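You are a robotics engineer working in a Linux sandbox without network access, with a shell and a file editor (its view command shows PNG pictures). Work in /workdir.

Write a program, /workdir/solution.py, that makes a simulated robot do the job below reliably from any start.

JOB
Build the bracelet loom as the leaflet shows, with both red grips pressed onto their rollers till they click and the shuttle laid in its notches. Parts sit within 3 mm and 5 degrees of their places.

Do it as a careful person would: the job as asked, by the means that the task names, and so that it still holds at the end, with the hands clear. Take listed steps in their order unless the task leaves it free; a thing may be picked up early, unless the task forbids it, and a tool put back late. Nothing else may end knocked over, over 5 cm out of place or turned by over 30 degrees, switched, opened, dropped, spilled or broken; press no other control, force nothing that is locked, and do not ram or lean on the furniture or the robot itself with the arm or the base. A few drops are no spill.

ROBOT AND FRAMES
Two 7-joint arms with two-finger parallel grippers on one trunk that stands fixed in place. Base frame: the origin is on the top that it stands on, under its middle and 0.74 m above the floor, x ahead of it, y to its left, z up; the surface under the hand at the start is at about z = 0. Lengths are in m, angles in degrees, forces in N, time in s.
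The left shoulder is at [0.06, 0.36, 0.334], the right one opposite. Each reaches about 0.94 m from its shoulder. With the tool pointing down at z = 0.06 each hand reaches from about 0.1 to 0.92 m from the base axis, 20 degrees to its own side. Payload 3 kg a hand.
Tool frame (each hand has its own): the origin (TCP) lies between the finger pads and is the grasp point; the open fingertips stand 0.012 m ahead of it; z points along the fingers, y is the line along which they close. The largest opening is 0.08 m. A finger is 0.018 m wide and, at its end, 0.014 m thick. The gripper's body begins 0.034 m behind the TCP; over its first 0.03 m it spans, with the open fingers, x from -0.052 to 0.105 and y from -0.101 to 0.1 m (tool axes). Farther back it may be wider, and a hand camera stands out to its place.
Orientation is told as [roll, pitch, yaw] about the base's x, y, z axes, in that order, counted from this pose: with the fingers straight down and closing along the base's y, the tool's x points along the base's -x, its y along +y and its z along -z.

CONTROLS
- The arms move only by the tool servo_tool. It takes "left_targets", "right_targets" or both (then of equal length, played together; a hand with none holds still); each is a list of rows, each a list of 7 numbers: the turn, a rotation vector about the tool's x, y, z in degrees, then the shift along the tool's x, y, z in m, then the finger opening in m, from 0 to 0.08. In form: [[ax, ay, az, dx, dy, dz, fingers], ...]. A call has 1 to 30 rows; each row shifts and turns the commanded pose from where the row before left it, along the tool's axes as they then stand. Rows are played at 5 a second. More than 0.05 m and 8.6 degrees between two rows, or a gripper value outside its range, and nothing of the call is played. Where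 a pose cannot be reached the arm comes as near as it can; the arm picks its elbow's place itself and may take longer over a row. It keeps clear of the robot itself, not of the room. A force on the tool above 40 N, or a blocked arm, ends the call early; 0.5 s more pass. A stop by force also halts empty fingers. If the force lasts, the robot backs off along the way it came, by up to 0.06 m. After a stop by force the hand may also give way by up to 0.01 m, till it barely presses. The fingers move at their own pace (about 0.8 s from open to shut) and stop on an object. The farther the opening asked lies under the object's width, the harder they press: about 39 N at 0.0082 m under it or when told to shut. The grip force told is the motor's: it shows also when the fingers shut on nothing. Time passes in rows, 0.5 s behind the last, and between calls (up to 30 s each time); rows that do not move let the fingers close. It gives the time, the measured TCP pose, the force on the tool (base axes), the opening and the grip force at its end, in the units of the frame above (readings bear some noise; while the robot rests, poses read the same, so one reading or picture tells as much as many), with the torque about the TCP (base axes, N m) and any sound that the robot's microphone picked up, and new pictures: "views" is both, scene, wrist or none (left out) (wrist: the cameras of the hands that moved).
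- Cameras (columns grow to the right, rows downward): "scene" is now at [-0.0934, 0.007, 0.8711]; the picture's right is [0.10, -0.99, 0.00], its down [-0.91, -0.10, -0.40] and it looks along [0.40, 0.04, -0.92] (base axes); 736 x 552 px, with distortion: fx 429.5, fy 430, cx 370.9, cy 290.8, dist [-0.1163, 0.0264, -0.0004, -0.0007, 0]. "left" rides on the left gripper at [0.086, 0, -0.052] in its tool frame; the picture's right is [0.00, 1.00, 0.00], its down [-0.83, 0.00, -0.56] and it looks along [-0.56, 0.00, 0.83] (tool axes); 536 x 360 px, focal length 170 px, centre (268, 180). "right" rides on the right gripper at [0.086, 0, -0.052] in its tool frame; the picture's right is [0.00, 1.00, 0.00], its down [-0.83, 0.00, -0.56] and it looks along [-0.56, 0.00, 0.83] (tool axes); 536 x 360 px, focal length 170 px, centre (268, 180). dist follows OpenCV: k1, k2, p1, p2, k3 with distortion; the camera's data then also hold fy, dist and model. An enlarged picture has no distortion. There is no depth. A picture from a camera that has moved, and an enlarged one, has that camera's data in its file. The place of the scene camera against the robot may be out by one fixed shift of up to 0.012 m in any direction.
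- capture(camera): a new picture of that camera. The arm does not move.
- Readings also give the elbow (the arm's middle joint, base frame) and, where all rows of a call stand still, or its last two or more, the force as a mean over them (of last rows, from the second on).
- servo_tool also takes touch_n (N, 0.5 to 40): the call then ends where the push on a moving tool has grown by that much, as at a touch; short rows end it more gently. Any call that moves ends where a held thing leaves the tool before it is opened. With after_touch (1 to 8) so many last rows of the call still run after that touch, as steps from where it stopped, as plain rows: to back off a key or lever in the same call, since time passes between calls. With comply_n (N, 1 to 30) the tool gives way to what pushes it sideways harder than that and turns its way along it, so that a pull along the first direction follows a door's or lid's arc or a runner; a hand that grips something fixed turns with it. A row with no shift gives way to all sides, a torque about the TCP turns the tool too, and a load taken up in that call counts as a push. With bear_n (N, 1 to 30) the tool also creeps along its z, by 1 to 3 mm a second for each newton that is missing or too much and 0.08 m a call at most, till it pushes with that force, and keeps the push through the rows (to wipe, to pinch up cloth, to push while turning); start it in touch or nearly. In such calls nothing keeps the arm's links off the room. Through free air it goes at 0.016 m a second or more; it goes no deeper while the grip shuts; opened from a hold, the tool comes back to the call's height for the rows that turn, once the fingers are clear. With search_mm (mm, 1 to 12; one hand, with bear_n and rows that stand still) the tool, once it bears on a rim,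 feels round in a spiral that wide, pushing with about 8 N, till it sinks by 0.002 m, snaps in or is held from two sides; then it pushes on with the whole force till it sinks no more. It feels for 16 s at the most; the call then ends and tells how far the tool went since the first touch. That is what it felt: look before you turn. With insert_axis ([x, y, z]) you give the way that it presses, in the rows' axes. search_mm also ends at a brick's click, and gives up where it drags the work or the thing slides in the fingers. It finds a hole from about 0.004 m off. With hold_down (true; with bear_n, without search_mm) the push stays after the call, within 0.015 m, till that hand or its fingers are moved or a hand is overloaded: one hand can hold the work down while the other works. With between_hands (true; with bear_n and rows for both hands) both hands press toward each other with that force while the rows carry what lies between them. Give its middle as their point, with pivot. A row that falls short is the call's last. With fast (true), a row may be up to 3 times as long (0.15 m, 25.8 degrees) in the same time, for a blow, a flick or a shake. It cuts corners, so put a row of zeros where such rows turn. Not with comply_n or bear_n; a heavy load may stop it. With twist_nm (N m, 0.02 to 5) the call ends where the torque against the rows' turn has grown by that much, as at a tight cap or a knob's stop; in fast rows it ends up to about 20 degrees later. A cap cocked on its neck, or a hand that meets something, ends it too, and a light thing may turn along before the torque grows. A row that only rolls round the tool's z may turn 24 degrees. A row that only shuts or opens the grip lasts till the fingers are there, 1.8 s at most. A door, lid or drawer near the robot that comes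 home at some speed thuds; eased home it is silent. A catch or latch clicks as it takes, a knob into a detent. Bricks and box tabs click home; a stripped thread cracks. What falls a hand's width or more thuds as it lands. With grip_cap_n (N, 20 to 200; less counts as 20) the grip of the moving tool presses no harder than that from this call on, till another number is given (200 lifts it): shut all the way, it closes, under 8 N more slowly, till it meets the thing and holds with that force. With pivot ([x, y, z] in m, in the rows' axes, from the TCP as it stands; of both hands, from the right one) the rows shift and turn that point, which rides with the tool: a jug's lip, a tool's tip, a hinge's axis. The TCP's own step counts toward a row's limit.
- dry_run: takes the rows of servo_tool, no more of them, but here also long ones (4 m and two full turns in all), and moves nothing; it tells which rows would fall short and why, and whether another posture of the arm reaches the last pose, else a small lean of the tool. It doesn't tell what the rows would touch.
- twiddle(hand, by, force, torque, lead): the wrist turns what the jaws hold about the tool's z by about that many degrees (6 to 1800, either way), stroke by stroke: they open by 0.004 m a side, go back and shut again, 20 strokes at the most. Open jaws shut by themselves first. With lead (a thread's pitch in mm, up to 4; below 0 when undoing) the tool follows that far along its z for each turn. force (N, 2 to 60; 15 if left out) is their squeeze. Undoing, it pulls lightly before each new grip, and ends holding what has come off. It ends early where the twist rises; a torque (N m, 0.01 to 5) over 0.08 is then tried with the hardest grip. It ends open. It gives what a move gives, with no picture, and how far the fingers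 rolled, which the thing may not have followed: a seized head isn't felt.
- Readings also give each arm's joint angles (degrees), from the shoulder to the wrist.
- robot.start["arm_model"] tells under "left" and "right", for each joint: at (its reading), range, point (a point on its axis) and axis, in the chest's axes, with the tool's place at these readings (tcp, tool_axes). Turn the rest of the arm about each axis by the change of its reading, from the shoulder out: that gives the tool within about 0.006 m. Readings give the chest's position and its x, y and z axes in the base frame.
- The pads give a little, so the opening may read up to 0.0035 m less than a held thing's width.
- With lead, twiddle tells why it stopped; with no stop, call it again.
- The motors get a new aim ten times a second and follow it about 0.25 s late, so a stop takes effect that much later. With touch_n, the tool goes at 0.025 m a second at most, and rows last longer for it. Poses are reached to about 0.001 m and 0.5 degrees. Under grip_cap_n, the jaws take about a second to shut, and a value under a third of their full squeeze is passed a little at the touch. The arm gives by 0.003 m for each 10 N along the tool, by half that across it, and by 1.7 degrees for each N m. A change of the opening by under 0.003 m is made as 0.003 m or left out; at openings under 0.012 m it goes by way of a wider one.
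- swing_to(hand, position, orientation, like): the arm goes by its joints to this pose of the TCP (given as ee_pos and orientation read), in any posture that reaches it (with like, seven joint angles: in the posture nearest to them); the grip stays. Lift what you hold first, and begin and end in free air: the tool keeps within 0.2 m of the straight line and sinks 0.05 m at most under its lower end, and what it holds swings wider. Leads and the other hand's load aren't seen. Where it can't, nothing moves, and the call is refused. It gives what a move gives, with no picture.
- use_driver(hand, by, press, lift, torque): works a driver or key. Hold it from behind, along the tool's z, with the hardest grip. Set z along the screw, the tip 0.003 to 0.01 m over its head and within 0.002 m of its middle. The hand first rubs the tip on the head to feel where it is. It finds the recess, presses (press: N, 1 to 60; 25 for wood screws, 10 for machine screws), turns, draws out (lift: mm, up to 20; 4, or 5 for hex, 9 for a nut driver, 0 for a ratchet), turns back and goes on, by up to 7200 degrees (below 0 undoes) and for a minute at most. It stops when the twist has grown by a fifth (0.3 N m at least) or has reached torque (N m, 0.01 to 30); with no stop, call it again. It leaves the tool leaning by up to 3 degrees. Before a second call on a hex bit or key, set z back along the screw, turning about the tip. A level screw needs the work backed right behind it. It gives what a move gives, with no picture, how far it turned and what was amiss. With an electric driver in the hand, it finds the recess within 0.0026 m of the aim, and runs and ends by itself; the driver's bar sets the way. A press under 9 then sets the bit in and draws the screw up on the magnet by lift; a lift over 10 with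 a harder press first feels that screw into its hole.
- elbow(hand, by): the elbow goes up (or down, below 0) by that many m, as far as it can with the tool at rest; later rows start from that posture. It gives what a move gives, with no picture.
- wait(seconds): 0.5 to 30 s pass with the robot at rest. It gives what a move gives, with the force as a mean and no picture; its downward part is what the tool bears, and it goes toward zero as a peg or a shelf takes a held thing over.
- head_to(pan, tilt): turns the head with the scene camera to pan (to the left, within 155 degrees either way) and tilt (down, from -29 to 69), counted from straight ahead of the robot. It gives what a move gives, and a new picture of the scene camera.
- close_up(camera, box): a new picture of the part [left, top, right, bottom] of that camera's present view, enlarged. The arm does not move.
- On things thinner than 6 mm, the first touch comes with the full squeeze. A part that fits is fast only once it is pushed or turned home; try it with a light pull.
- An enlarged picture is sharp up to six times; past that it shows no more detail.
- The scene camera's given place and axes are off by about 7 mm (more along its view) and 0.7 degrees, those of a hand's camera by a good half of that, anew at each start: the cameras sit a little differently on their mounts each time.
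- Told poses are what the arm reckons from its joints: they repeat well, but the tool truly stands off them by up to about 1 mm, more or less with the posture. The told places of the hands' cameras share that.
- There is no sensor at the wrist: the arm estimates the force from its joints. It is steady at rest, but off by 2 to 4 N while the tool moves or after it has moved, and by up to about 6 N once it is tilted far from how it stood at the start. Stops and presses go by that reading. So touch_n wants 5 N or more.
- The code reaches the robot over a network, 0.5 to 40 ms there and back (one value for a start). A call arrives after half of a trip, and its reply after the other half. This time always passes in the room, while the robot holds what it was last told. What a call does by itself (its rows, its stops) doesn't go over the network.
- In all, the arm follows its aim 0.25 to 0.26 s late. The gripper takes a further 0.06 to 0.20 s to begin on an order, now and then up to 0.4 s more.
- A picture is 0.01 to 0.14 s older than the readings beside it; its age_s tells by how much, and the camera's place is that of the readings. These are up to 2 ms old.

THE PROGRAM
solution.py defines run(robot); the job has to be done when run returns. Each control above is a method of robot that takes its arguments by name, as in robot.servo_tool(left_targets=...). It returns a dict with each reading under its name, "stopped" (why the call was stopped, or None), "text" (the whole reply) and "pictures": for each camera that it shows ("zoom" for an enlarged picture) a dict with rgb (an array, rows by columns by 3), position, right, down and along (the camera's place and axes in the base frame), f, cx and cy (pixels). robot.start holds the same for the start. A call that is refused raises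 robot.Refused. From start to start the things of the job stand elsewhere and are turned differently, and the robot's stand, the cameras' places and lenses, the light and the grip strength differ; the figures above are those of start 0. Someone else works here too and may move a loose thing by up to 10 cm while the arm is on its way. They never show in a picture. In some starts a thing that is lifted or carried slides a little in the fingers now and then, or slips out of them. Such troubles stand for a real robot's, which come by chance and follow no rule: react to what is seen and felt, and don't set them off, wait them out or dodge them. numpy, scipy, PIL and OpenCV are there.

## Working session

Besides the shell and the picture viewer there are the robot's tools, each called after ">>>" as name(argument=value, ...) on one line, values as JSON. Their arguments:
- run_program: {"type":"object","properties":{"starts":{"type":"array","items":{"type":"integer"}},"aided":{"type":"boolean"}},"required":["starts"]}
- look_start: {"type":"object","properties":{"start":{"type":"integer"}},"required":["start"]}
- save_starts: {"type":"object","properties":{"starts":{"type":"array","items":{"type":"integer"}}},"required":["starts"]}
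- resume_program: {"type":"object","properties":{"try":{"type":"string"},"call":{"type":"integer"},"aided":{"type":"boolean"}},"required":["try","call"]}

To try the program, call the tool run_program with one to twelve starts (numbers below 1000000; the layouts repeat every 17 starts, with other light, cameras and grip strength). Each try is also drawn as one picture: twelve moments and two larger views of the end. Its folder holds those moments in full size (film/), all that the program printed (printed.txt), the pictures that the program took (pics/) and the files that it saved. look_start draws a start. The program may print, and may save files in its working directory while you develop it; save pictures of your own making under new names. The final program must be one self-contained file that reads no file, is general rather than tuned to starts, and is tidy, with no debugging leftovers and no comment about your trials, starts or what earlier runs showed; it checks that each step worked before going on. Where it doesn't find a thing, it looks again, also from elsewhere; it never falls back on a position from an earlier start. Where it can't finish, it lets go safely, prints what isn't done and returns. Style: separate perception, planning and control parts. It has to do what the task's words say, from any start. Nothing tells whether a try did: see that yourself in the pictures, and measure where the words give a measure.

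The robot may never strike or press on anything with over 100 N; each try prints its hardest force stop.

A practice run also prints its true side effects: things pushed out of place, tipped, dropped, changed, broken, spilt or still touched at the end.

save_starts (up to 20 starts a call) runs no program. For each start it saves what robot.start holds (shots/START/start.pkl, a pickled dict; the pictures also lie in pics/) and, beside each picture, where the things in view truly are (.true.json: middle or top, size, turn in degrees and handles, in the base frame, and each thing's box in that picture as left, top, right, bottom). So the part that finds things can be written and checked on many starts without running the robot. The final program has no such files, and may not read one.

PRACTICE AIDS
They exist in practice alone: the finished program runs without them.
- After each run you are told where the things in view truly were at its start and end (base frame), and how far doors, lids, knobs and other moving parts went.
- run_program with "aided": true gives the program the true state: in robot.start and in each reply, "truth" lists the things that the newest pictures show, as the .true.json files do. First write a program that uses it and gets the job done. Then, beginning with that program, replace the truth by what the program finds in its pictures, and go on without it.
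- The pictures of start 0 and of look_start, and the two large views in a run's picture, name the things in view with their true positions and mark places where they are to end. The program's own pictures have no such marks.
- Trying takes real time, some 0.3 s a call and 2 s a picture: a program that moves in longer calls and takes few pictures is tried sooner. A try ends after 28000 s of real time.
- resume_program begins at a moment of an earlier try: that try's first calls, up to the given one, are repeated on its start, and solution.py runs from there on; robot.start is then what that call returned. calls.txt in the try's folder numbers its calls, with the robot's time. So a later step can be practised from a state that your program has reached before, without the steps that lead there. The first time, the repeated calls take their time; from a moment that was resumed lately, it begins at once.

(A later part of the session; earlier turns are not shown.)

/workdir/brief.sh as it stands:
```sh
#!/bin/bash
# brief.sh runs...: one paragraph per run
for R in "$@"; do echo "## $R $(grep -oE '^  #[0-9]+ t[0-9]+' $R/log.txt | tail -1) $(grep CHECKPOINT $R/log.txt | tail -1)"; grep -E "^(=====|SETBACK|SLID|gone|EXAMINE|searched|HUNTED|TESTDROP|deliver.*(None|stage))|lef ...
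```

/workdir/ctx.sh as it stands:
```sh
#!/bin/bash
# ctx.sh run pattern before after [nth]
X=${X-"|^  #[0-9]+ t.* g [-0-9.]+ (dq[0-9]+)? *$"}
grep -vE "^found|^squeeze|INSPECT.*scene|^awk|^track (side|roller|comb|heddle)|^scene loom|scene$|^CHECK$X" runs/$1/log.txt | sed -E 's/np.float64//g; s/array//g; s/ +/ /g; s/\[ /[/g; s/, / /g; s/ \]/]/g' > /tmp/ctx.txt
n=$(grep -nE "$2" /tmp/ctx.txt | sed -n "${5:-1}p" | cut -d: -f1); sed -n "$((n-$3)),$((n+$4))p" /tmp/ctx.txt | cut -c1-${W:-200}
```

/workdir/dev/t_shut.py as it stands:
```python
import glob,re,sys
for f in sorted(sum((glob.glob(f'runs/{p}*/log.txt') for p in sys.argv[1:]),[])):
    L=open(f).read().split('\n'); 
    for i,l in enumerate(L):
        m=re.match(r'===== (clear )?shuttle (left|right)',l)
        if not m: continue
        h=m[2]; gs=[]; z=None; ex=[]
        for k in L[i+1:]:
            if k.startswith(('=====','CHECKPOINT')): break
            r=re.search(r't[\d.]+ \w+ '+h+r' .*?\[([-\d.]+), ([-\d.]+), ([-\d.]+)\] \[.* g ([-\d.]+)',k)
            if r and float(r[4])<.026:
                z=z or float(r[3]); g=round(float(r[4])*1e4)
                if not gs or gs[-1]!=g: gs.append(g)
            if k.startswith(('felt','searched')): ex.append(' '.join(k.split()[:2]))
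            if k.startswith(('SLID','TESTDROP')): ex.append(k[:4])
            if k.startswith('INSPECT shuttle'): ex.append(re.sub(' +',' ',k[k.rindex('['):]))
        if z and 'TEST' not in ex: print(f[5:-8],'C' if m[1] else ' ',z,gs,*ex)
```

>>> run_program(starts=[110,111,112,113,114,115,116,117,118], aided=true)

```text
start 110: the program ran to its end; ended at 917 s after 638 calls; force stops 0; side effects: none; picture: runs/042_start110/film.png
truly, at the start (base frame, m): loom base middle [0.255, -0.031, 0.011], turned -62.0 degrees; loom side middle [0.385, 0.272, 0.04], turned -81.0 degrees; warp roller middle [0.413, -0.419, 0.013], turned -94.0 degrees; warp comb middle [0.33, -0.321, 0.022], turned -93.0 degrees; loom side middle [0.45, 0.282, 0.04], turned -81.0 degrees; warp roller middle [0.233, -0.409, 0.013], turned -102.0 degrees; warp comb middle [0.38, -0.323, 0.022], turned -93.0 degrees; heddle middle [0.435, -0.326, 0.042], turned -93.0 degrees; shuttle middle [0.246, 0.268, 0.009], turned -67.0 degrees; roller grip middle [0.44, -0.198, 0.011], turned 39.0 degrees; roller grip middle [0.382, -0.602, 0.011], turned 166.0 degrees; leaflet middle [0.611, -0.04, 0.133], turned -90.0 degrees; parts rest middle [0.382, -0.323, 0.009], turned -93.0 degrees; parts rest middle [0.418, 0.277, 0.014], turned -81.0 degrees
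truly, at the end (base frame, m): loom base middle [0.255, -0.031, 0.011], turned -62.0 degrees; loom side middle [0.215, -0.052, 0.044], turned 118.0 degrees; warp roller middle [0.212, 0.065, 0.057], turned 118.0 degrees; warp comb middle [0.286, -0.089, 0.074], turned -152.0 degrees; loom side middle [0.295, -0.01, 0.044], turned 118.0 degrees; warp roller middle [0.311, -0.12, 0.057], turned 118.0 degrees; warp comb middle [0.224, 0.026, 0.074], turned -152.0 degrees; heddle middle [0.264, -0.047, 0.066], turned -152.0 degrees; shuttle middle [0.243, -0.008, 0.074], turned 28.0 degrees; roller grip middle [0.262, 0.092, 0.057], turned 118.0 degrees; roller grip middle [0.361, -0.094, 0.057], turned -62.0 degrees; parts rest middle [0.382, -0.323, 0.009], turned -93.0 degrees; parts rest middle [0.417, 0.277, 0.014], turned -81.0 degrees
The loom is built.

start 111: the program ran to its end; ended at 1335 s after 747 calls; force stops 0; side effects: none; picture: runs/042_start111/film.png
truly, at the start (base frame, m): loom base middle [0.21, -0.017, 0.011], turned 53.0 degrees; loom side middle [0.245, 0.312, 0.04], turned -87.0 degrees; warp roller middle [0.251, -0.38, 0.013], turned -89.0 degrees; warp comb middle [0.293, -0.26, 0.022], turned -72.0 degrees; loom side middle [0.31, 0.315, 0.04], turned -87.0 degrees; warp roller middle [0.439, -0.362, 0.013], turned -71.0 degrees; warp comb middle [0.341, -0.245, 0.022], turned -72.0 degrees; heddle middle [0.393, -0.228, 0.042], turned -72.0 degrees; shuttle middle [0.149, 0.237, 0.009], turned 76.0 degrees; roller grip middle [0.165, -0.301, 0.011], turned 163.0 degrees; roller grip middle [0.361, -0.499, 0.011], turned -10.0 degrees; leaflet middle [0.55, -0.037, 0.133], turned -91.0 degrees; parts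 rest middle [0.343, -0.244, 0.009], turned -72.0 degrees
truly, at the end (base frame, m): loom base middle [0.246, -0.036, 0.011], turned 54.0 degrees; loom side middle [0.209, -0.009, 0.044], turned 54.0 degrees; warp roller middle [0.19, -0.125, 0.057], turned 54.0 degrees; warp comb middle [0.479, 0.34, 0.016], turned 180.0 degrees; loom side middle [0.283, -0.062, 0.044], turned 54.0 degrees; warp roller middle [0.313, 0.045, 0.057], turned 54.0 degrees; warp comb middle [0.48, 0.44, 0.016], turned 90.0 degrees; heddle middle [0.399, -0.42, 0.036], turned -45.0 degrees; shuttle middle [0.149, 0.237, 0.009], turned 76.0 degrees; roller grip middle [0.163, -0.302, 0.011], turned 163.0 degrees; roller grip middle [0.236, -0.158, 0.057], turned 54.0 degrees; parts rest middle [0.277, 0.314, 0.014], turned -87.0 degrees
Not done: the right grip is not fitted; the left comb is not

start 112: the program ran to its end; ended at 811 s after 585 calls; force stops 0; side effects: none; picture: runs/042_start112/film.png
truly, at the start (base frame, m): loom base middle [0.222, -0.03, 0.011], turned 19.0 degrees; loom side middle [0.352, 0.233, 0.04], turned -98.0 degrees; warp roller middle [0.239, -0.307, 0.013], turned -96.0 degrees; warp comb middle [0.424, -0.225, 0.022], turned -116.0 degrees; loom side middle [0.416, 0.225, 0.04], turned -98.0 degrees; warp roller middle [0.272, -0.406, 0.013], turned -112.0 degrees; warp comb middle [0.469, -0.247, 0.022], turned -116.0 degrees; heddle middle [0.518, -0.271, 0.042], turned -116.0 degrees; shuttle middle [0.251, 0.308, 0.009], turned -102.0 degrees; roller grip middle [0.436, -0.087, 0.011], turned 58.0 degrees; roller grip middle [0.36, -0.553, 0.011], turned -114.0 degrees; leaflet middle [0.613, 0.066, 0.133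], turned -92.0 degrees; parts rest middle [0.471, -0.248, 0.009], turned -116.0 degrees; parts rest middle [0.384, 0.229, 0.014], turned -98.0 degrees
truly, at the end (base frame, m): loom base middle [0.258, -0.048, 0.011], turned 40.0 degrees; loom side middle [0.23, -0.013, 0.044], turned 40.0 degrees; warp roller middle [0.182, -0.121, 0.057], turned 40.0 degrees; warp comb middle [0.209, -0.089, 0.074], turned -50.0 degrees; loom side middle [0.288, -0.082, 0.044], turned 40.0 degrees; warp roller middle [0.344, 0.013, 0.057], turned 40.0 degrees; warp comb middle [0.309, -0.006, 0.074], turned -50.0 degrees; heddle middle [0.245, -0.059, 0.066], turned -50.0 degrees; shuttle middle [0.277, -0.031, 0.074], turned 130.0 degrees; roller grip middle [0.218, -0.164, 0.057], turned -140.0 degrees; roller grip middle [0.38, -0.03, 0.057], turned 40.0 degrees
The loom is built.

start 113: the program ran to its end; ended at 773 s after 552 calls; force stops 0; side effects: none; picture: runs/042_start113/film.png
truly, at the start (base frame, m): loom base middle [0.325, 0.01, 0.011], turned 144.0 degrees; loom side middle [0.367, 0.366, 0.04], turned -102.0 degrees; warp roller middle [0.372, -0.325, 0.013], turned -99.0 degrees; warp comb middle [0.33, -0.218, 0.022], turned -91.0 degrees; loom side middle [0.431, 0.353, 0.04], turned -102.0 degrees; warp roller middle [0.32, -0.431, 0.013], turned -124.0 degrees; warp comb middle [0.38, -0.219, 0.022], turned -91.0 degrees; heddle middle [0.435, -0.22, 0.042], turned -91.0 degrees; shuttle middle [0.315, 0.183, 0.009], turned -4.0 degrees; roller grip middle [0.227, -0.326, 0.011], turned -165.0 degrees; roller grip middle [0.24, -0.199, 0.011], turned -48.0 degrees; leaflet middle [0.609, -0.055, 0.133], turned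 -91.0 degrees; parts rest middle [0.383, -0.219, 0.009], turned -91.0 degrees; parts rest middle [0.399, 0.36, 0.014], turned -102.0 degrees
truly, at the end (base frame, m): loom base middle [0.325, 0.009, 0.011], turned 144.0 degrees; loom side middle [0.299, -0.027, 0.044], turned -36.0 degrees; warp roller middle [0.406, -0.059, 0.057], turned -36.0 degrees; warp comb middle [0.273, 0.047, 0.074], turned -126.0 degrees; loom side middle [0.352, 0.046, 0.044], turned -36.0 degrees; warp roller middle [0.236, 0.065, 0.057], turned -36.0 degrees; warp comb middle [0.378, -0.029, 0.074], turned -126.0 degrees; heddle middle [0.311, 0.02, 0.066], turned 54.0 degrees; shuttle middle [0.346, -0.005, 0.074], turned 54.0 degrees; roller grip middle [0.373, -0.104, 0.057], turned -36.0 degrees; roller grip middle [0.203, 0.019, 0.057], turned 144.0 degrees; parts rest middle [0.399, 0.36, 0.014], turned -102.0 degrees
The loom is built.

start 114: the program ran to its end; ended at 814 s after 562 calls; force stops 0; side effects: loom comb is still touched; picture: runs/042_start114/film.png
truly, at the start (base frame, m): loom base middle [0.201, -0.113, 0.011], turned -179.0 degrees; loom side middle [0.378, 0.152, 0.04], turned -87.0 degrees; warp roller middle [0.446, -0.524, 0.013], turned -76.0 degrees; warp comb middle [0.248, -0.436, 0.022], turned -71.0 degrees; loom side middle [0.442, 0.156, 0.04], turned -87.0 degrees; warp roller middle [0.293, -0.61, 0.013], turned -97.0 degrees; warp comb middle [0.296, -0.42, 0.022], turned -71.0 degrees; heddle middle [0.348, -0.402, 0.042], turned -71.0 degrees; shuttle middle [0.25, 0.267, 0.009], turned -16.0 degrees; roller grip middle [0.206, -0.251, 0.011], turned 71.0 degrees; roller grip middle [0.406, -0.156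, 0.011], turned -34.0 degrees; parts rest middle [0.298, -0.419, 0.009], turned -71.0 degrees; leaflet middle [0.617, -0.134, 0.133], turned -86.0 degrees; parts rest middle [0.41, 0.154, 0.014], turned -87.0 degrees
truly, at the end (base frame, m): loom base middle [0.239, -0.116, 0.011], turned -160.0 degrees; loom side middle [0.254, -0.159, 0.044], turned -159.0 degrees; warp roller middle [0.138, -0.146, 0.057], turned -160.0 degrees; warp comb middle [0.3, -0.094, 0.074], turned 111.0 degrees; loom side middle [0.223, -0.074, 0.044], turned -159.0 degrees; warp roller middle [0.334, -0.072, 0.057], turned -160.0 degrees; warp comb middle [0.295, -0.419, 0.137], turned -71.0 degrees; heddle middle [0.348, -0.402, 0.042], turned -71.0 degrees; shuttle middle [0.25, 0.267, 0.009], turned -16.0 degrees; roller grip middle [0.119, -0.093, 0.057], turned 20.0 degrees; roller grip middle [0.315, -0.019, 0.057], turned 20.0 degrees; parts rest middle [0.298, -0.419, 0.009], turned -71.0 degrees; leaflet middle [0.617, -0.134, 0.133], turned -86.0 degrees
Not done: the right comb is not fitted; the heddle is not fi

start 115: the program ran to its end; ended at 913 s after 641 calls; force stops 0; side effects: none; picture: runs/042_start115/film.png
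truly, at the start (base frame, m): loom base middle [0.367, -0.028, 0.011], turned -125.0 degrees; loom side middle [0.346, 0.294, 0.04], turned -66.0 degrees; warp roller middle [0.363, -0.382, 0.013], turned -86.0 degrees; warp comb middle [0.306, -0.279, 0.022], turned -91.0 degrees; loom side middle [0.405, 0.321, 0.04], turned -66.0 degrees; warp roller middle [0.327, -0.532, 0.013], turned -100.0 degrees; warp comb middle [0.356, -0.28, 0.022], turned -91.0 degrees; heddle middle [0.411, -0.281, 0.042], turned -91.0 degrees; shuttle middle [0.087, 0.109, 0.009], turned -110.0 degrees; roller grip middle [0.236, -0.435, 0.011], turned 157.0 degrees; roller grip middle [0.157, -0.167, 0.011], turned -28.0 degrees; leaflet middle [0.617, -0.006, 0.133], turned -91.0 degrees; parts rest middle [0.359, -0.28, 0.009], turned -91.0 degrees; parts rest middle [0.376, 0.308, 0.014], turned -66.0 degrees
truly, at the end (base frame, m): loom base middle [0.367, -0.028, 0.011], turned -125.0 degrees; loom side middle [0.404, -0.053, 0.044], turned -125.0 degrees; warp roller middle [0.421, 0.063, 0.057], turned -125.0 degrees; warp comb middle [0.404, 0.026, 0.074], turned -35.0 degrees; loom side middle [0.33, -0.002, 0.044], turned -125.0 degrees; warp roller middle [0.301, -0.109, 0.057], turned -125.0 degrees; warp comb middle [0.33, -0.081, 0.074], turned -35.0 degrees; heddle middle [0.378, -0.013, 0.066], turned -35.0 degrees; shuttle middle [0.353, -0.047, 0.074], turned 146.0 degrees; roller grip middle [0.254, -0.077, 0.057], turned -125.0 degrees; roller grip middle [0.374, 0.095, 0.057], turned -125.0 degrees; parts rest middle [0.374, 0.307, 0.014], turned -65.0 degrees; parts rest middle [0.358, -0.28, 0.009], turned -91.0 degrees
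The loom is built.

start 116: the program ran to its end; ended at 925 s after 646 calls; force stops 0; side effects: none; picture: runs/042_start116/film.png
truly, at the start (base frame, m): loom base middle [0.293, 0.056, 0.011], turned -89.0 degrees; loom side middle [0.275, 0.373, 0.04], turned -62.0 degrees; warp roller middle [0.317, -0.324, 0.013], turned -76.0 degrees; warp comb middle [0.265, -0.19, 0.022], turned -95.0 degrees; loom side middle [0.332, 0.403, 0.04], turned -62.0 degrees; warp roller middle [0.425, -0.384, 0.013], turned -93.0 degrees; warp comb middle [0.315, -0.194, 0.022], turned -95.0 degrees; heddle middle [0.37, -0.199, 0.042], turned -95.0 degrees; shuttle middle [0.098, 0.115, 0.009], turned -54.0 degrees; roller grip middle [0.404, -0.093, 0.011], turned 97.0 degrees; roller grip middle [0.21, -0.282, 0.011], turned -46.0 degrees; leaflet middle [0.554, 0.065, 0.133], turned -94.0 degrees; parts rest middle [0.304, 0.388, 0.014], turned -62.0 degrees; parts rest middle [0.318, -0.194, 0.009], turned -95.0 degrees
truly, at the end (base frame, m): loom base middle [0.293, 0.056, 0.011], turned -89.0 degrees; loom side middle [0.248, 0.055, 0.044], turned 91.0 degrees; warp roller middle [0.303, -0.049, 0.057], turned 91.0 degrees; warp comb middle [0.295, -0.01, 0.074], turned -179.0 degrees; loom side middle [0.339, 0.056, 0.044], turned 91.0 degrees; warp roller middle [0.299, 0.161, 0.057], turned 91.0 degrees; warp comb middle [0.293, 0.12, 0.074], turned 1.0 degrees; heddle middle [0.294, 0.038, 0.066], turned -179.0 degrees; shuttle middle [0.293, 0.08, 0.074], turned 1.0 degrees; roller grip middle [0.359, -0.048, 0.057], turned -89.0 degrees; roller grip middle [0.356, 0.162, 0.057], turned 91.0 degrees; parts rest middle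 [0.304, 0.388, 0.014], turned -62.0 degrees
The loom is built.

start 117: the program ran to its end; ended at 998 s after 689 calls; force stops 0; side effects: none; picture: runs/042_start117/film.png
truly, at the start (base frame, m): loom base middle [0.288, -0.049, 0.011], turned -15.0 degrees; loom side middle [0.36, 0.303, 0.04], turned -80.0 degrees; warp roller middle [0.484, -0.389, 0.013], turned -68.0 degrees; warp comb middle [0.381, -0.264, 0.022], turned -90.0 degrees; loom side middle [0.424, 0.314, 0.04], turned -80.0 degrees; warp roller middle [0.299, -0.515, 0.013], turned -98.0 degrees; warp comb middle [0.431, -0.264, 0.022], turned -90.0 degrees; heddle middle [0.486, -0.264, 0.042], turned -90.0 degrees; shuttle middle [0.261, 0.224, 0.009], turned -108.0 degrees; roller grip middle [0.208, -0.275, 0.011], turned 77.0 degrees; roller grip middle [0.286, -0.253, 0.011], turned -47.0 degrees; leaflet middle [0.622, -0.036, 0.133], turned -90.0 degrees; parts rest middle [0.434, -0.264, 0.009], turned -90.0 degrees; parts rest middle [0.392, 0.308, 0.014], turned -80.0 degrees
truly, at the end (base frame, m): loom base middle [0.288, -0.049, 0.011], turned -15.0 degrees; loom side middle [0.3, -0.005, 0.044], turned 165.0 degrees; warp roller middle [0.189, -0.014, 0.057], turned 165.0 degrees; warp comb middle [0.381, -0.264, 0.022], turned -90.0 degrees; loom side middle [0.277, -0.093, 0.044], turned 165.0 degrees; warp roller middle [0.392, -0.07, 0.057], turned 165.0 degrees; warp comb middle [0.431, -0.264, 0.022], turned -90.0 degrees; heddle middle [0.486, -0.264, 0.042], turned -90.0 degrees; shuttle middle [0.261, 0.224, 0.009], turned -108.0 degrees; roller grip middle [0.203, 0.04, 0.057], turned -15.0 degrees; roller grip middle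 [0.616, -0.211, 0.014], turned 4.0 degrees; parts rest middle [0.392, 0.309, 0.014], turned -80.0 degrees; parts rest middle [0.434, -0.264, 0.009], turned -90.0 degrees
Not done: the left grip is not fitted; the left comb is not

start 118: the program ran to its end; ended at 872 s after 596 calls; force stops 0; side effects: none; picture: runs/042_start118/film.png
truly, at the start (base frame, m): loom base middle [0.374, 0.054, 0.011], turned -65.0 degrees; loom side middle [0.402, 0.383, 0.04], turned -67.0 degrees; warp roller middle [0.276, -0.326, 0.013], turned -87.0 degrees; warp comb middle [0.328, -0.181, 0.022], turned -95.0 degrees; loom side middle [0.462, 0.408, 0.04], turned -67.0 degrees; warp roller middle [0.265, -0.398, 0.013], turned -75.0 degrees; warp comb middle [0.378, -0.186, 0.022], turned -95.0 degrees; heddle middle [0.433, -0.19, 0.042], turned -95.0 degrees; shuttle middle [0.304, 0.406, 0.009], turned 94.0 degrees; roller grip middle [0.24, -0.222, 0.011], turned -26.0 degrees; roller grip middle [0.186, 0.059, 0.011], turned 147.0 degrees; leaflet middle [0.61, 0.019, 0.133], turned -91.0 degrees; parts rest middle [0.432, 0.396, 0.014], turned -67.0 degrees; parts rest middle [0.381, -0.186, 0.009], turned -95.0 degrees
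truly, at the end (base frame, m): loom base middle [0.374, 0.054, 0.011], turned -65.0 degrees; loom side middle [0.333, 0.035, 0.044], turned -65.0 degrees; warp roller middle [0.411, -0.044, 0.057], turned -65.0 degrees; warp comb middle [0.347, 0.113, 0.074], turned 25.0 degrees; loom side middle [0.415, 0.073, 0.044], turned -65.0 degrees; warp roller middle [0.323, 0.146, 0.057], turned -65.0 degrees; warp comb middle [0.401, -0.005, 0.074], turned 25.0 degrees; heddle middle [0.366, 0.07, 0.066], turned -155.0 degrees; shuttle middle [0.384, 0.031, 0.074], turned 25.0 degrees; roller grip middle [0.272, 0.123, 0.057], turned -65.0 degrees; roller grip middle [0.36, -0.068, 0.057], turned 115.0 degrees; parts rest middle [0.431, 0.395, 0.014], turned -67.0 degrees
The loom is built.
```

```bash
cd /workdir; W=90 ./brief.sh runs/042_start111 runs/042_start114 runs/042_start117; python dev/t_shut.py 042
```

```text
## runs/042_start111   #747 t1335 CHECKPOINT 727 cpu 405
front side R 0.6;back side R 3.1 lean 15;slide;R roller R 2.5;L roller L 3.2 lean 15;L grip R 6.4 lean 55;squeeze L grip 2.5;R grip R 13.0 lean 55;! grip does not come along ;R grip L 13.5 lean 55;! L hand was stopped: out of reach ;R grip R 15.9 lean 55;! R hand was stopped: out of reach ;R grip R 19.5 lean 55;! R hand was stopped: out of reach ;clear comb L False;letgo;HUNTED comb 4 0.67 [-0.5 -0.5 1.3] z0.016 tilt0;clear comb L False;letgo;HUNTED comb 2 0.8 [-0.4 -0.4 0.3] z0.016 tilt0;clear heddle R False;letgo;HUNTED heddle 2 0.12 [-143.8 304.3 -6. ] z0.036 tilt0;HUNTED heddle 4 0.07 [ 82.3 -471.1 -6. ] z0.036 tilt0;HUNTED heddle 2 0.74 [-0.3 0.3 0.8] z0.036 tilt0;clear heddle R False;letgo;HUNTED heddle 2 0.15 [-176.7 399.3 -28.6] z0.036 tilt0;HUNTED heddle 0 0.38 [ 444.2 -129.2 -5.9] z0.036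 tilt0;HUNTED heddle 4 0.08 [ 66.9 -406.2 -5.6] z0.036 tilt0;HUNTED heddle 2 0.81 [-0.3 -0.3 0.2] z0.036 tilt0;clear heddle R False;letgo;HUNTED heddle 2 0.09 [-136.9 368.7 32. ] z0.036 tilt0;HUNTED heddle 0 0.22 [444.5 -22.3 -6. ] z0.036 tilt0;HUNTED heddle 4 0.06 [ 81.2 -471.4 -6. ] z0.036 tilt0;HUNTED heddle 2 0.79 [-0.7 -0.2 0.4] z0.036 tilt0;clear heddle R False;letgo;HUNTED heddle 2 0.16 [-131.4 315.3 -6. ] z0.036 tilt0;HUNTED heddle 4 0.08 [ 68.1 -406.3 -6.9] z0.036 tilt0;HUNTED heddle 2 0.76 [-0.1 -0.1 0.6] z0.036 tilt0;clear heddle R False;letgo;HUNTED heddle 2 0.15 [-135. 311.7 -6. ] z0.036 tilt0;HUNTED heddle 0 0.39 [ 422.3 -138.6 -10.3] z0.036 tilt0;HUNTED heddle 4 0.08 [ 68.8 -405.4 -6.6] z0.036 tilt0;HUNTED heddle 2 0.83 [ 0.2 -0.2 0. ] z0.036 tilt0;clear heddle R False;letgo;
## runs/042_start114   #551 t788 CHECKPOINT 531 cpu 253
HUNTED comb 2 0.68 [-0.3 0.3 0. ] z0.022 tilt0;clear grip R True;stage;front side L 0.3;back side L 0.4;3x slide;L roller R 1.0;R roller R 5.5;stage;R roller L 2.2 lean 15;R grip R 4.6 lean 15;squeeze R grip 6.6;L grip R 6.3 lean 35;squeeze L grip 1.1;L comb R 6.7 lean 30;R comb L 7.0;12x ! arms have no clear way ;
## runs/042_start117   #689 t997 CHECKPOINT 687 cpu 173
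back side L 0.2;front side R 0.6;L roller R 2.4 lean 15;R roller R 2.9;SLID;! roller has slid in the fingers or its place has moved ;stage;R roller L 2.5;L grip R 6.2 lean 35;! L grip does not go in ;DROP#301;R grip R 6.0 lean 55;squeeze R grip 2.8;12x ! part that is due is not found ;
042_start110   0.0163 [238] felt 0.49 [ 0.66 0.45 1.05 0.52 0.18 -0.21]
042_start112   0.016 [222] felt 1.62 [-1.45 -0.57 0.76 1.09 -0.03 0.1 ]
042_start113   0.0157 [221] felt 0.65 [-0.61 -0.35 0.8 0.65 -0.37 0.58]
042_start115   0.0187 [235] felt 0.85 [ 0.51 -0.47 1.24 -0.97 0.35 0.9 ]
042_start116   0.019 [222] felt 1.4 [ 0.26 -0.39 0.92 0.92 -0.14 -0.01]
042_start118   0.0187 [235] felt 1.42 [ 0.29 0.23 0.99 -0.79 -0.05 -0.07]
```

```bash
cd /workdir && X="" W=420 ./ctx.sh 042_start114 "===== right comb" 12 32; X="" W=300 ./ctx.sh 042_start114 "===== left comb" 1 28
```

```text
 #521 t735.9 servo_tool right 3 [0.2917 -0.0724 0.1178] [0.2 29.9 111.0] F [-0.5 3.4 -3.0] M [-0.54 -0.19 -0.27] g 0.0053 
 #522 t739.0 servo_tool right 13 {'touch_n': 7} [0.2923 -0.0723 0.0964] [0.2 30.0 111.0] F [-0.6 1.5 -1.1] M [-0.28 -0.25 -0.06] g 0.0053 STOP stopped in row 13 (right hand): touch 
felt 0.22 [0.19 -0.45 -0.15 -0.01 -0. -0.3]
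 #523 t740.4 servo_tool right 2 [0.2923 -0.0723 0.0964] [0.2 30.0 111.0] F [-0.6 1.5 -2.1] M [-0.27 -0.23 -0.06] g 0.0284 
 #524 t741.9 servo_tool right 5 [0.2917 -0.0723 0.1658] [0.2 29.9 111.0] F [-1.3 1.9 -3.2] M [-0.42 -0.15 -0.11] g 0.0284 
 #526 view 170 right
 #527 view 171 left
loom 0.91 base [-0.16 -0.33 0.35 -0.05 -0.02 0.02] play [0.59 0.33 0.04 0.1 -0.11 -0.08]
INSPECT left comb ['right' 'left'] 0.85 [0.04 0.31 0.05 0.87 0.03 0.06]
 #528 t747.6 swing_to left 0 [0.4181 0.4363 0.4134] [-0.1 0.1 -32.9] F [0.8 -0.5 -1.5] M [-0.22 -0.11 0.13] g 0.0795 dq1 
 #529 t749.9 swing_to right 0 [0.4185 -0.4365 0.4133] [0.0 -0.1 32.8] F [-0.6 1.0 -1.6] M [-0.34 -0.22 -0.13] g 0.0284 dq0 
scene seats 0.94 0.86 0.54 0.88 0.79 0.89 0.91
===== right comb left 7.0 lean 0
 #532 t752.4 servo_tool left 2 [0.4185 0.4358 0.4133] [-0.1 0.2 -33.1] F [1.1 0.0 -0.8] M [-0.29 -0.08 0.13] g 0.0281 
 #533 t761.6 swing_to left 0 [0.4383 -0.0028 0.2091] [-36.9 10.1 -168.5] F [0.8 3.3 -0.4] M [-0.5 -0.07 0.47] g 0.0281 dq1 
 #534 t763.8 swing_to left 0 [0.3707 -0.2538 0.0904] [-10.7 -19.3 114.7] F [-0.9 1.3 -1.0] M [-0.25 -0.16 0.25] g 0.0281 dq4 
 #535 t765.1 swing_to left 0 [0.2874 -0.3976 0.1544] [-0.2 -0.1 109.0] F [-2.3 -1.1 0.6] M [-0.18 -0.32 0.07] g 0.0281 dq6 
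 #536 t766.0 swing_to left 0 [0.2874 -0.3979 0.1143] [0.1 0.0 109.0] F [-1.1 1.0 0.1] M [-0.34 -0.24 0.16] g 0.0281 dq3 
 #538 view 174 left
confirm comb 0.98 [-0.91 0.41 0. 0. 0. -0.41]
 #539 t768.4 servo_tool left 4 [0.2881 -0.3983 0.0797] [0.0 0.0 108.6] F [-1.1 1.3 1.0] M [-0.4 -0.25 0.08] g 0.0281 
 #540 view 175 left
confirm comb 0.97 [0.01 -0.25 0. 0. 0. 0.09]
 #541 t769.6 servo_tool left 3 [0.2881 -0.3982 0.0777] [0.0 0.0 108.6] F [0.8 0.2 0.7] M [-0.3 -0.06 0.16] g 0.0281 
 #542 t771.5 servo_tool left 2 {'touch_n': 7} [0.2885 -0.3984 0.0445] [0.1 0.0 108.6] F [-0.1 -0.3 0.0] M [-0.3 -0.14 0.17] g 0.0281 
 #543 t772.6 servo_tool left 3 [0.2885 -0.3984 0.0445] [0.0 0.0 108.6] F [0.0 -0.5 0.1] M [-0.28 -0.14 0.17] g 0.0281 
 #544 t774.0 servo_tool left 2 [0.2885 -0.3984 0.0445] [0.0 0.0 108.6] F [0.1 -0.5 0.2] M [-0.29 -0.14 0.17] g 0.0053 
 #545 t774.9 servo_tool left 2 [0.2885 -0.3985 0.0445] [0.0 0.0 108.6] F [0.0 -0.6 0.1] M [-0.27 -0.14 0.18] g 0.0053 
 #546 t776.2 servo_tool left 1 {'touch_n': 14} [0.288 -0.3977 0.0636] [0.0 -0.1 108.6] F [-1.3 -0.5 -1.2] M [-0.29 -0.2 -0.08] g 0.0053 
 #547 t777.8 servo_tool left 5 [0.2885 -0.3983 0.1149] [0.1 0.0 108.6] F [-2.0 0.0 -1.1] M [-0.43 -0.32 0.19] g 0.0053 
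 #548 view 176 left
deliver comb left (0.3 'lean' 0 '')
 #549 t780.2 servo_tool right 2 [0.4187 -0.436 0.4131] [-0.1 -0.1 32.9] F [-0.2 0.2 -1.5] M [-0.17 -0.11 -0.13] g 0.0799 
SETBACK the arms have no clear way 
 #551 t788.7 servo_tool left 2 {'touch_n': 14} [0.2881 -0.3981 0.1601] [0.1 0.0 108.6] F [-1.6 -0.3 -0.3] M [-0.47 -0.18 0.13] g 0.0053 
SETBACK the arms have no clear way 
SETBACK the arms have no clear way 
SETBACK the arms have no clear way 
SETBACK the arms have no clear way 
SETBACK the arms have no clear way 
SETBACK the arms have no clear way 
SETBACK the arms have no clear way 
SETBACK the arms have no clear way 
SETBACK the arms have no clear way 
SETBACK the arms have no clear way 
scene seats 0.94 0.87 0.66 0.88 0.77 0.91
===== left comb right 6.7 lean 30
 #491 t700.9 servo_tool right 2 [0.4186 -0.4363 0.4137] [0.0 -0.1 33.1] F [-1.9 2.4 -2.0] M [-0.34 -0.39 -0.08] g 0.0281 
 #492 t703.1 swing_to right 0 [0.2563 -0.459 0.1141] [0.0 30.2 -71.3] F [-1.7 -2.6 0.2] M [0.12 -0.19 -0.21] g 0.0281 dq0 
 #494 view 161 right
confirm comb 0.94 [0.72 -0.1 0. 0. 0. 0.06]
 #495 t705.6 servo_tool right 4 [0.2557 -0.4582 0.0791] [0.1 30.1 -71.1] F [-1.8 -1.4 -2.9] M [0.15 -0.09 -0.17] g 0.0281 
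 #496 view 162 right
confirm comb 0.95 [0.21 -0.07 0. 0. 0. -0.05]
 #497 t706.8 servo_tool right 3 [0.2557 -0.4583 0.0775] [0.1 30.1 -71.1] F [-1.8 -1.9 -1.9] M [0.07 -0.03 -0.26] g 0.0281 
 #498 t708.6 servo_tool right 2 {'touch_n': 7} [0.2554 -0.4574 0.0443] [0.1 30.2 -71.1] F [0.0 -0.7 -1.6] M [0.0 0.05 -0.08] g 0.0281 
 #499 t709.8 servo_tool right 3 [0.2553 -0.4576 0.0445] [0.1 30.1 -71.1] F [-0.1 -0.8 -1.7] M [0.0 0.04 -0.09] g 0.0281 
 #500 t710.9 servo_tool right 2 [0.2553 -0.4576 0.0445] [0.1 30.1 -71.1] F [-0.1 -0.8 -1.5] M [0.01 0.06 -0.08] g 0.0053 
 #501 t711.9 servo_tool right 2 [0.2553 -0.4576 0.0445] [0.1 30.1 -71.1] F [-0.1 -0.8 -1.5] M [0.0 0.04 -0.08] g 0.0053 
 #502 t713.2 servo_tool right 1 {'touch_n': 14} [0.2553 -0.4579 0.0637] [0.1 30.1 -71.1] F [-0.8 -1.6 -1.2] M [0.07 -0.2 -0.17] g 0.0053 
 #503 t714.7 servo_tool right 5 [0.2556 -0.458 0.1149] [0.1 30.1 -71.1] F [0.0 -0.7 -1.9] M [-0.1 -0.04 -0.21] g 0.0053 
 #504 view 163 right
deliver comb right (1.2 'lean' 30 '')
 #505 t717.0 servo_tool left 2 [0.4184 0.4364 0.4138] [0.1 0.0 -33.2] F [-0.4 -1.0 -0.5] M [-0.11 -0.16 0.04] g 0.0795 
 #506 t717.9 servo_tool left 2 [0.4184 0.4364 0.4138] [0.1 0.0 -33.2] F [-0.3 -1.0 -0.4] M [-0.1 -0.15 0.04] g 0.0795 
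 #507 t719.6 swing_to right 0 [0.2698 -0.3037 0.1752] [0.1 25.4 2.1] F [1.3 -1.1 -3.3] M [0.0 0.01 -0.13] g 0.0053 dq1 
 #508 t721.5 swing_to right 0 [0.2905 -0.0709 0.1668] [-0.2 30.2 110.5] F [-0.4 2.3 -3.2] M [-0.57 -0.08 -0.11] g 0.0053 dq4 
 #509 t724.3 swing_to left 0 [0.4555 -0.0517 0.2457] [-0.1 -35.2 -165.0] F [-1.0 0.1 0.3] M [-0.11 -0.28 0.17] g 0.0795 dq2 
 #511 view 164 right
 #512 view 165 left
loom 0.9 base [-0.61 0.67 0.19 -0.01 -0. -0.25] play [0.82 0.24 0.42 0.12 -0.15 -0.03]
 #513 t728.8 servo_tool right 2 {'touch_n': 10.5} [0.2919 -0.0722 0.1286] [0.2 29.9 111.0] F [-1.5 2.6 -2.3] M [-0.43 -0.43 -0.01] g 0.0053 
 #514 t729.9 servo_tool right 3 [0.2918 -0.0723 0.1287] [0.2 29.9 111.0] F [-1.4 2.6 -2.4] M [-0.43 -0.43 -0.01] g 0.0053 
 #515 view 166 right
 #516 view 167 left
```

View /workdir/runs/042_start114/film.png

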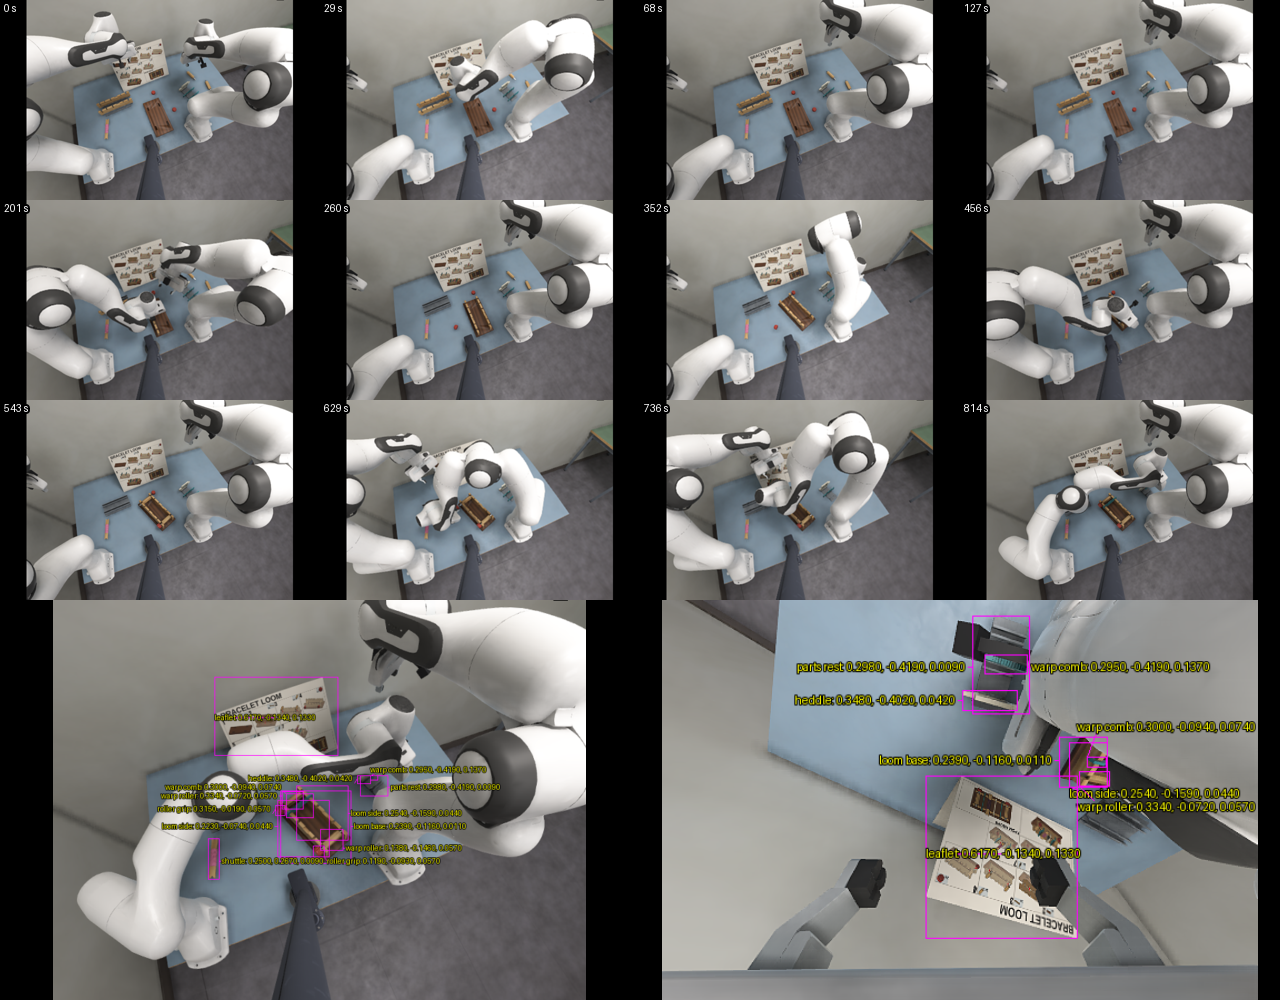

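```bash
cd /workdir && grep -E "^(site|awkward)" runs/042_start111/log.txt; X="" W=330 ./ctx.sh 042_start111 "===== right grip" 1 62
```

```text
site 17.2 [  8.1  -41.21   0.     0.     0.     0.  ]
site 20.4 [-27.62  31.64   0.     0.     0.    23.  ]
awkward shuttle 7.3 7.3
awkward roller 1.9 1.9
awkward roller 2.4 2.4
awkward grip 7.5 8.2
awkward grip 1.0 1.0
scene seats 0.8 0.93 0.83 0.86 0.67
===== right grip right 13.0 lean 55
 #319 t466.1 servo_tool right 2 [0.4187 -0.4359 0.4137] [0.0 0.0 33.0] F [-1.2 1.1 0.2] M [0.08 -0.11 -0.41] g 0.0549 
 #320 swing_to REFUSED swing_to was refused: it found no way there; nothing moved
 #321 t470.3 servo_tool right 18 [0.1786 -0.3025 0.0933] [1.2 53.7 -0.2] F [-1.2 2.1 -0.7] M [-0.01 -0.04 0.31] g 0.0549 {'right hand out of reach approached as far as the arm can': "row 18 (row 18: the arm would meet the robot's body; short by 0.009 m and 1.0 degrees)"}
 #323 view 117 right
confirm grip 0.79 [0. 0.06 0.02 0.25 0. -0.]
 #324 t472.8 servo_tool right 4 [0.1793 -0.3026 0.0584] [1.4 53.8 -0.5] F [-2.1 0.9 -0.5] M [0.11 -0.04 0.28] g 0.0549 
 #325 t473.5 servo_tool right 2 [0.1784 -0.3027 0.0585] [1.4 53.8 -0.6] F [-1.6 1.6 -0.6] M [0.08 0.03 0.31] g 0.0549 {'right hand out of reach approached as far as the arm can': "row 1 (row 1: the arm would meet the robot's body; short by 0.005 m and 1.0 degrees)"}
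 #326 t474.3 servo_tool right 2 [0.1784 -0.3027 0.0585] [1.4 53.8 -0.6] F [-1.7 1.5 -0.6] M [0.08 0.02 0.3] g 0.0549 {'right hand out of reach approached as far as the arm can': "row 1 (row 1: the arm would meet the robot's body; short by 0.005 m and 1.0 degrees)"}
 #327 view 118 right
confirm grip 0.86 [0. -0.1 0.16 0.39 0. -0.]
 #328 t475.5 servo_tool right 3 [0.1782 -0.3025 0.0565] [1.4 53.8 -0.6] F [-1.7 2.5 -0.2] M [-0.04 -0.01 0.53] g 0.0549 
 #329 t476.2 servo_tool right 2 [0.1782 -0.3025 0.0565] [1.4 53.8 -0.6] F [-1.7 2.5 -0.3] M [-0.04 0.01 0.52] g 0.0549 {'right hand out of reach approached as far as the arm can': "row 1 (row 1: the arm would meet the robot's body; short by 0.005 m and 1.0 degrees)"}
 #330 t476.9 servo_tool right 2 [0.1782 -0.3025 0.0565] [1.4 53.8 -0.6] F [-1.7 2.5 -0.3] M [-0.05 0.01 0.53] g 0.0549 {'right hand out of reach approached as far as the arm can': "row 1 (row 1: the arm would meet the robot's body; short by 0.005 m and 1.0 degrees)"}
 #331 t478.8 servo_tool right 2 {'touch_n': 7} [0.1789 -0.3017 0.0235] [1.4 53.9 -0.6] F [-1.0 1.6 -0.7] M [0.05 -0.02 0.29] g 0.0549 
 #332 t479.9 servo_tool right 3 [0.179 -0.3017 0.0236] [1.4 53.8 -0.6] F [-1.0 1.5 -0.6] M [0.06 -0.02 0.27] g 0.0549 
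 #333 t480.9 servo_tool right 2 [0.1741 -0.302 0.0213] [0.3 54.8 -2.0] F [-0.2 1.8 -1.2] M [0.15 0.12 0.36] g 0.0549 
 #334 t481.8 servo_tool right 2 [0.1713 -0.3011 0.0206] [0.3 54.8 -2.0] F [-0.8 2.8 -0.7] M [0.03 0.0 0.41] g 0.0549 
 #335 t483.1 servo_tool right 2 [0.1713 -0.3011 0.0205] [0.3 54.8 -2.0] F [-0.6 2.7 -0.8] M [0.03 0.04 0.42] g 0.032 
 #336 t484.1 servo_tool right 2 [0.1713 -0.3011 0.0205] [0.3 54.8 -2.0] F [-0.7 2.8 -0.7] M [0.03 0.01 0.41] g 0.032 
 #337 t484.9 servo_tool right 1 {'touch_n': 14} [0.1714 -0.3012 0.0276] [0.3 54.8 -2.0] F [-0.7 2.0 -0.7] M [0.0 -0.06 0.37] g 0.032 {'right hand out of reach approached as far as the arm can': "row 1 (row 1: the arm would meet the robot's body; short by 0.013 m and 0.0 degrees)"}
 #338 t485.7 servo_tool right 1 {'touch_n': 7} [0.17 -0.3023 0.0212] [0.3 54.8 -2.0] F [-2.6 1.1 0.0] M [0.01 -0.32 0.26] g 0.032 
SETBACK the grip does not come along 
 #340 t487.9 servo_tool right 2 [0.17 -0.3023 0.0213] [0.3 54.8 -2.0] F [-2.6 1.1 0.0] M [0.0 -0.32 0.26] g 0.0439 
 #341 t488.6 servo_tool right 5 {'touch_n': 14} [0.1698 -0.3013 0.0265] [0.3 54.8 -2.0] F [-1.3 1.9 -1.2] M [-0.18 -0.04 0.26] g 0.0439 {'right hand out of reach approached as far as the arm can': "row 1 (row 1: the arm would meet the robot's body; short by 0.022 m and 0.0 degrees)"}
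 #342 t490.9 swing_to right 0 [0.4186 -0.4362 0.4143] [0.0 -0.1 32.9] F [-0.1 0.7 -1.2] M [0.09 0.07 -0.13] g 0.0439 dq2 
scene seats 0.8 0.93 0.86 0.84 0.68
===== right grip left 13.5 lean 55
 #345 t497.3 servo_tool left 2 [0.4192 0.4356 0.4131] [0.0 0.0 -33.2] F [-0.4 -0.5 -1.7] M [-0.02 -0.1 0.06] g 0.0551 
 #346 t500.1 swing_to left 0 [0.2588 -0.1241 0.1946] [-13.7 37.6 -18.1] F [0.0 0.4 2.7] M [-0.21 -0.06 0.01] g 0.0551 dq2 
 #347 swing_to REFUSED swing_to was refused: it found no way there; nothing moved
 #348 t502.5 servo_tool left 9 [0.1779 -0.2934 0.1017] [-2.0 53.9 -4.5] F [-0.7 -1.9 1.6] M [-0.12 -0.12 -0.2] g 0.0551 {'left hand out of reach approached as far as the arm can': "row 9 (row 9: the arm would meet the robot's body; short by 0.016 m and 2.0 degrees)"}
SETBACK the left hand was stopped: out of reach 
 #350 t506.4 servo_tool left 2 {'touch_n': 14} [0.1778 -0.2929 0.1605] [-2.2 53.8 -4.5] F [-2.4 -1.2 1.1] M [-0.33 -0.18 -0.09] g 0.0551 
 #351 t508.5 swing_to left 0 [0.2661 -0.1162 0.2504] [-14.1 37.0 -17.5] F [-2.1 -1.5 1.6] M [-0.13 -0.42 -0.22] g 0.0551 dq2 
 #352 t511.1 swing_to left 0 [0.4184 0.4368 0.4138] [0.0 -0.1 -32.9] F [-0.7 -0.5 -0.2] M [0.1 -0.15 -0.14] g 0.0551 dq1 
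scene seats 0.8 0.93 0.85 0.85 0.71
===== right grip right 15.9 lean 55
 #355 t516.7 servo_tool right 2 [0.4187 -0.4361 0.4138] [0.1 0.0 32.8] F [0.4 0.0 -1.5] M [0.13 0.11 -0.12] g 0.055 
 #356 swing_to REFUSED swing_to was refused: it found no way there; nothing moved
 #357 t520.9 servo_tool right 18 [0.179 -0.3031 0.0929] [1.6 53.7 -0.5] F [-0.2 2.6 0.3] M [-0.09 -0.18 0.17] g 0.055 {'right hand out of reach approached as far as the arm can': "row 18 (row 18: the arm would meet the robot's body; short by 0.009 m and 1.0 degrees)"}
 #359 view 123 right
confirm grip 0.78 [-0. -1.01 -1.77 -0.03 0. 0.]
 #360 t522.8 servo_tool right 4 [0.1783 -0.303 0.0877] [1.7 53.8 -0.5] F [-0.5 2.6 0.2] M [-0.01 -0.22 0.25] g 0.055 {'right hand out of reach approached as far as the arm can': "row 1 (row 1: the arm would meet the robot's body; short by 0.012 m and 0.0 degrees)"}
SETBACK the right hand was stopped: out of reach 
 #362 t527.7 servo_tool right 3 {'touch_n': 14} [0.1782 -0.3024 0.1603] [1.7 53.7 -0.4] F [-1.6 1.8 -0.9] M [-0.02 -0.24 0.33] g 0.055 
 #363 t529.6 swing_to right 0 [0.4189 -0.4364 0.4135] [0.1 0.0 33.1] F [0.6 0.4 -1.5] M [-0.16 0.07 -0.28] g 0.055 dq1 
scene seats 0.79 0.93 0.86 0.85 0.69
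===== right grip right 19.5 lean 55
 #366 swing_to REFUSED swing_to was refused: it found no way there; nothing moved
 #367 t538.2 servo_tool right 18 [0.1793 -0.3041 0.094] [1.6 53.3 -0.4] F [-0.6 2.6 0.6] M [-0.02 -0.32 0.24] g 0.055 {'right hand out of reach approached as far as the arm can': "row 18 (row 18: the arm would meet the robot's body; short by 0.012 m and 2.0 degrees)"}
 #369 view 126 right
confirm grip 0.81 [0. 0.32 -0.02 -0.53 0. 0.]
 #370 t540.7 servo_tool right 4 [0.1809 -0.3029 0.0596] [1.7 53.4 0.2] F [-0.9 1.4 -1.3] M [0.11 -0.09 0.15] g 0.055 
SETBACK the right hand was stopped: out of reach 
 #372 t546.3 servo_tool right 4 {'touch_n': 14} [0.1805 -0.3029 0.1603] [1.6 53.3 0.1] F [-0.9 1.8 -0.2] M [0.12 -0.33 0.28] g 0.055 
 #373 t548.3 swing_to right 0 [0.4191 -0.4364 0.414] [-0.2 -0.1 33.0] F [0.2 0.4 -1.2] M [-0.01 -0.04 -0.21] g 0.055 dq1 
scene seats 0.8 0.92 0.86 0.86 0.69
===== clear comb left False
 #376 t559.9 servo_tool left 2 [0.4186 0.4365 0.4136] [0.0 0.0 -32.9] F [-0.8 0.6 -0.6] M [-0.14 -0.18 -0.09] g 0.0281 
 #377 t562.9 swing_to left 0 [0.3181 -0.1208 0.2138] [-5.2 1.2 150.1] F [0.4 1.6 -1.1] M [-0.09 0.06 -0.08] g 0.0281 dq2 
 #378 t564.5 swing_to left 0 [0.2928 -0.2601 0.1139] [-0.1 -0.3 107.6] F [-1.5 0.6 0.1] M [-0.24 -0.28 -0.09] g 0.0281 dq2 
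 #380 view 129 left
```

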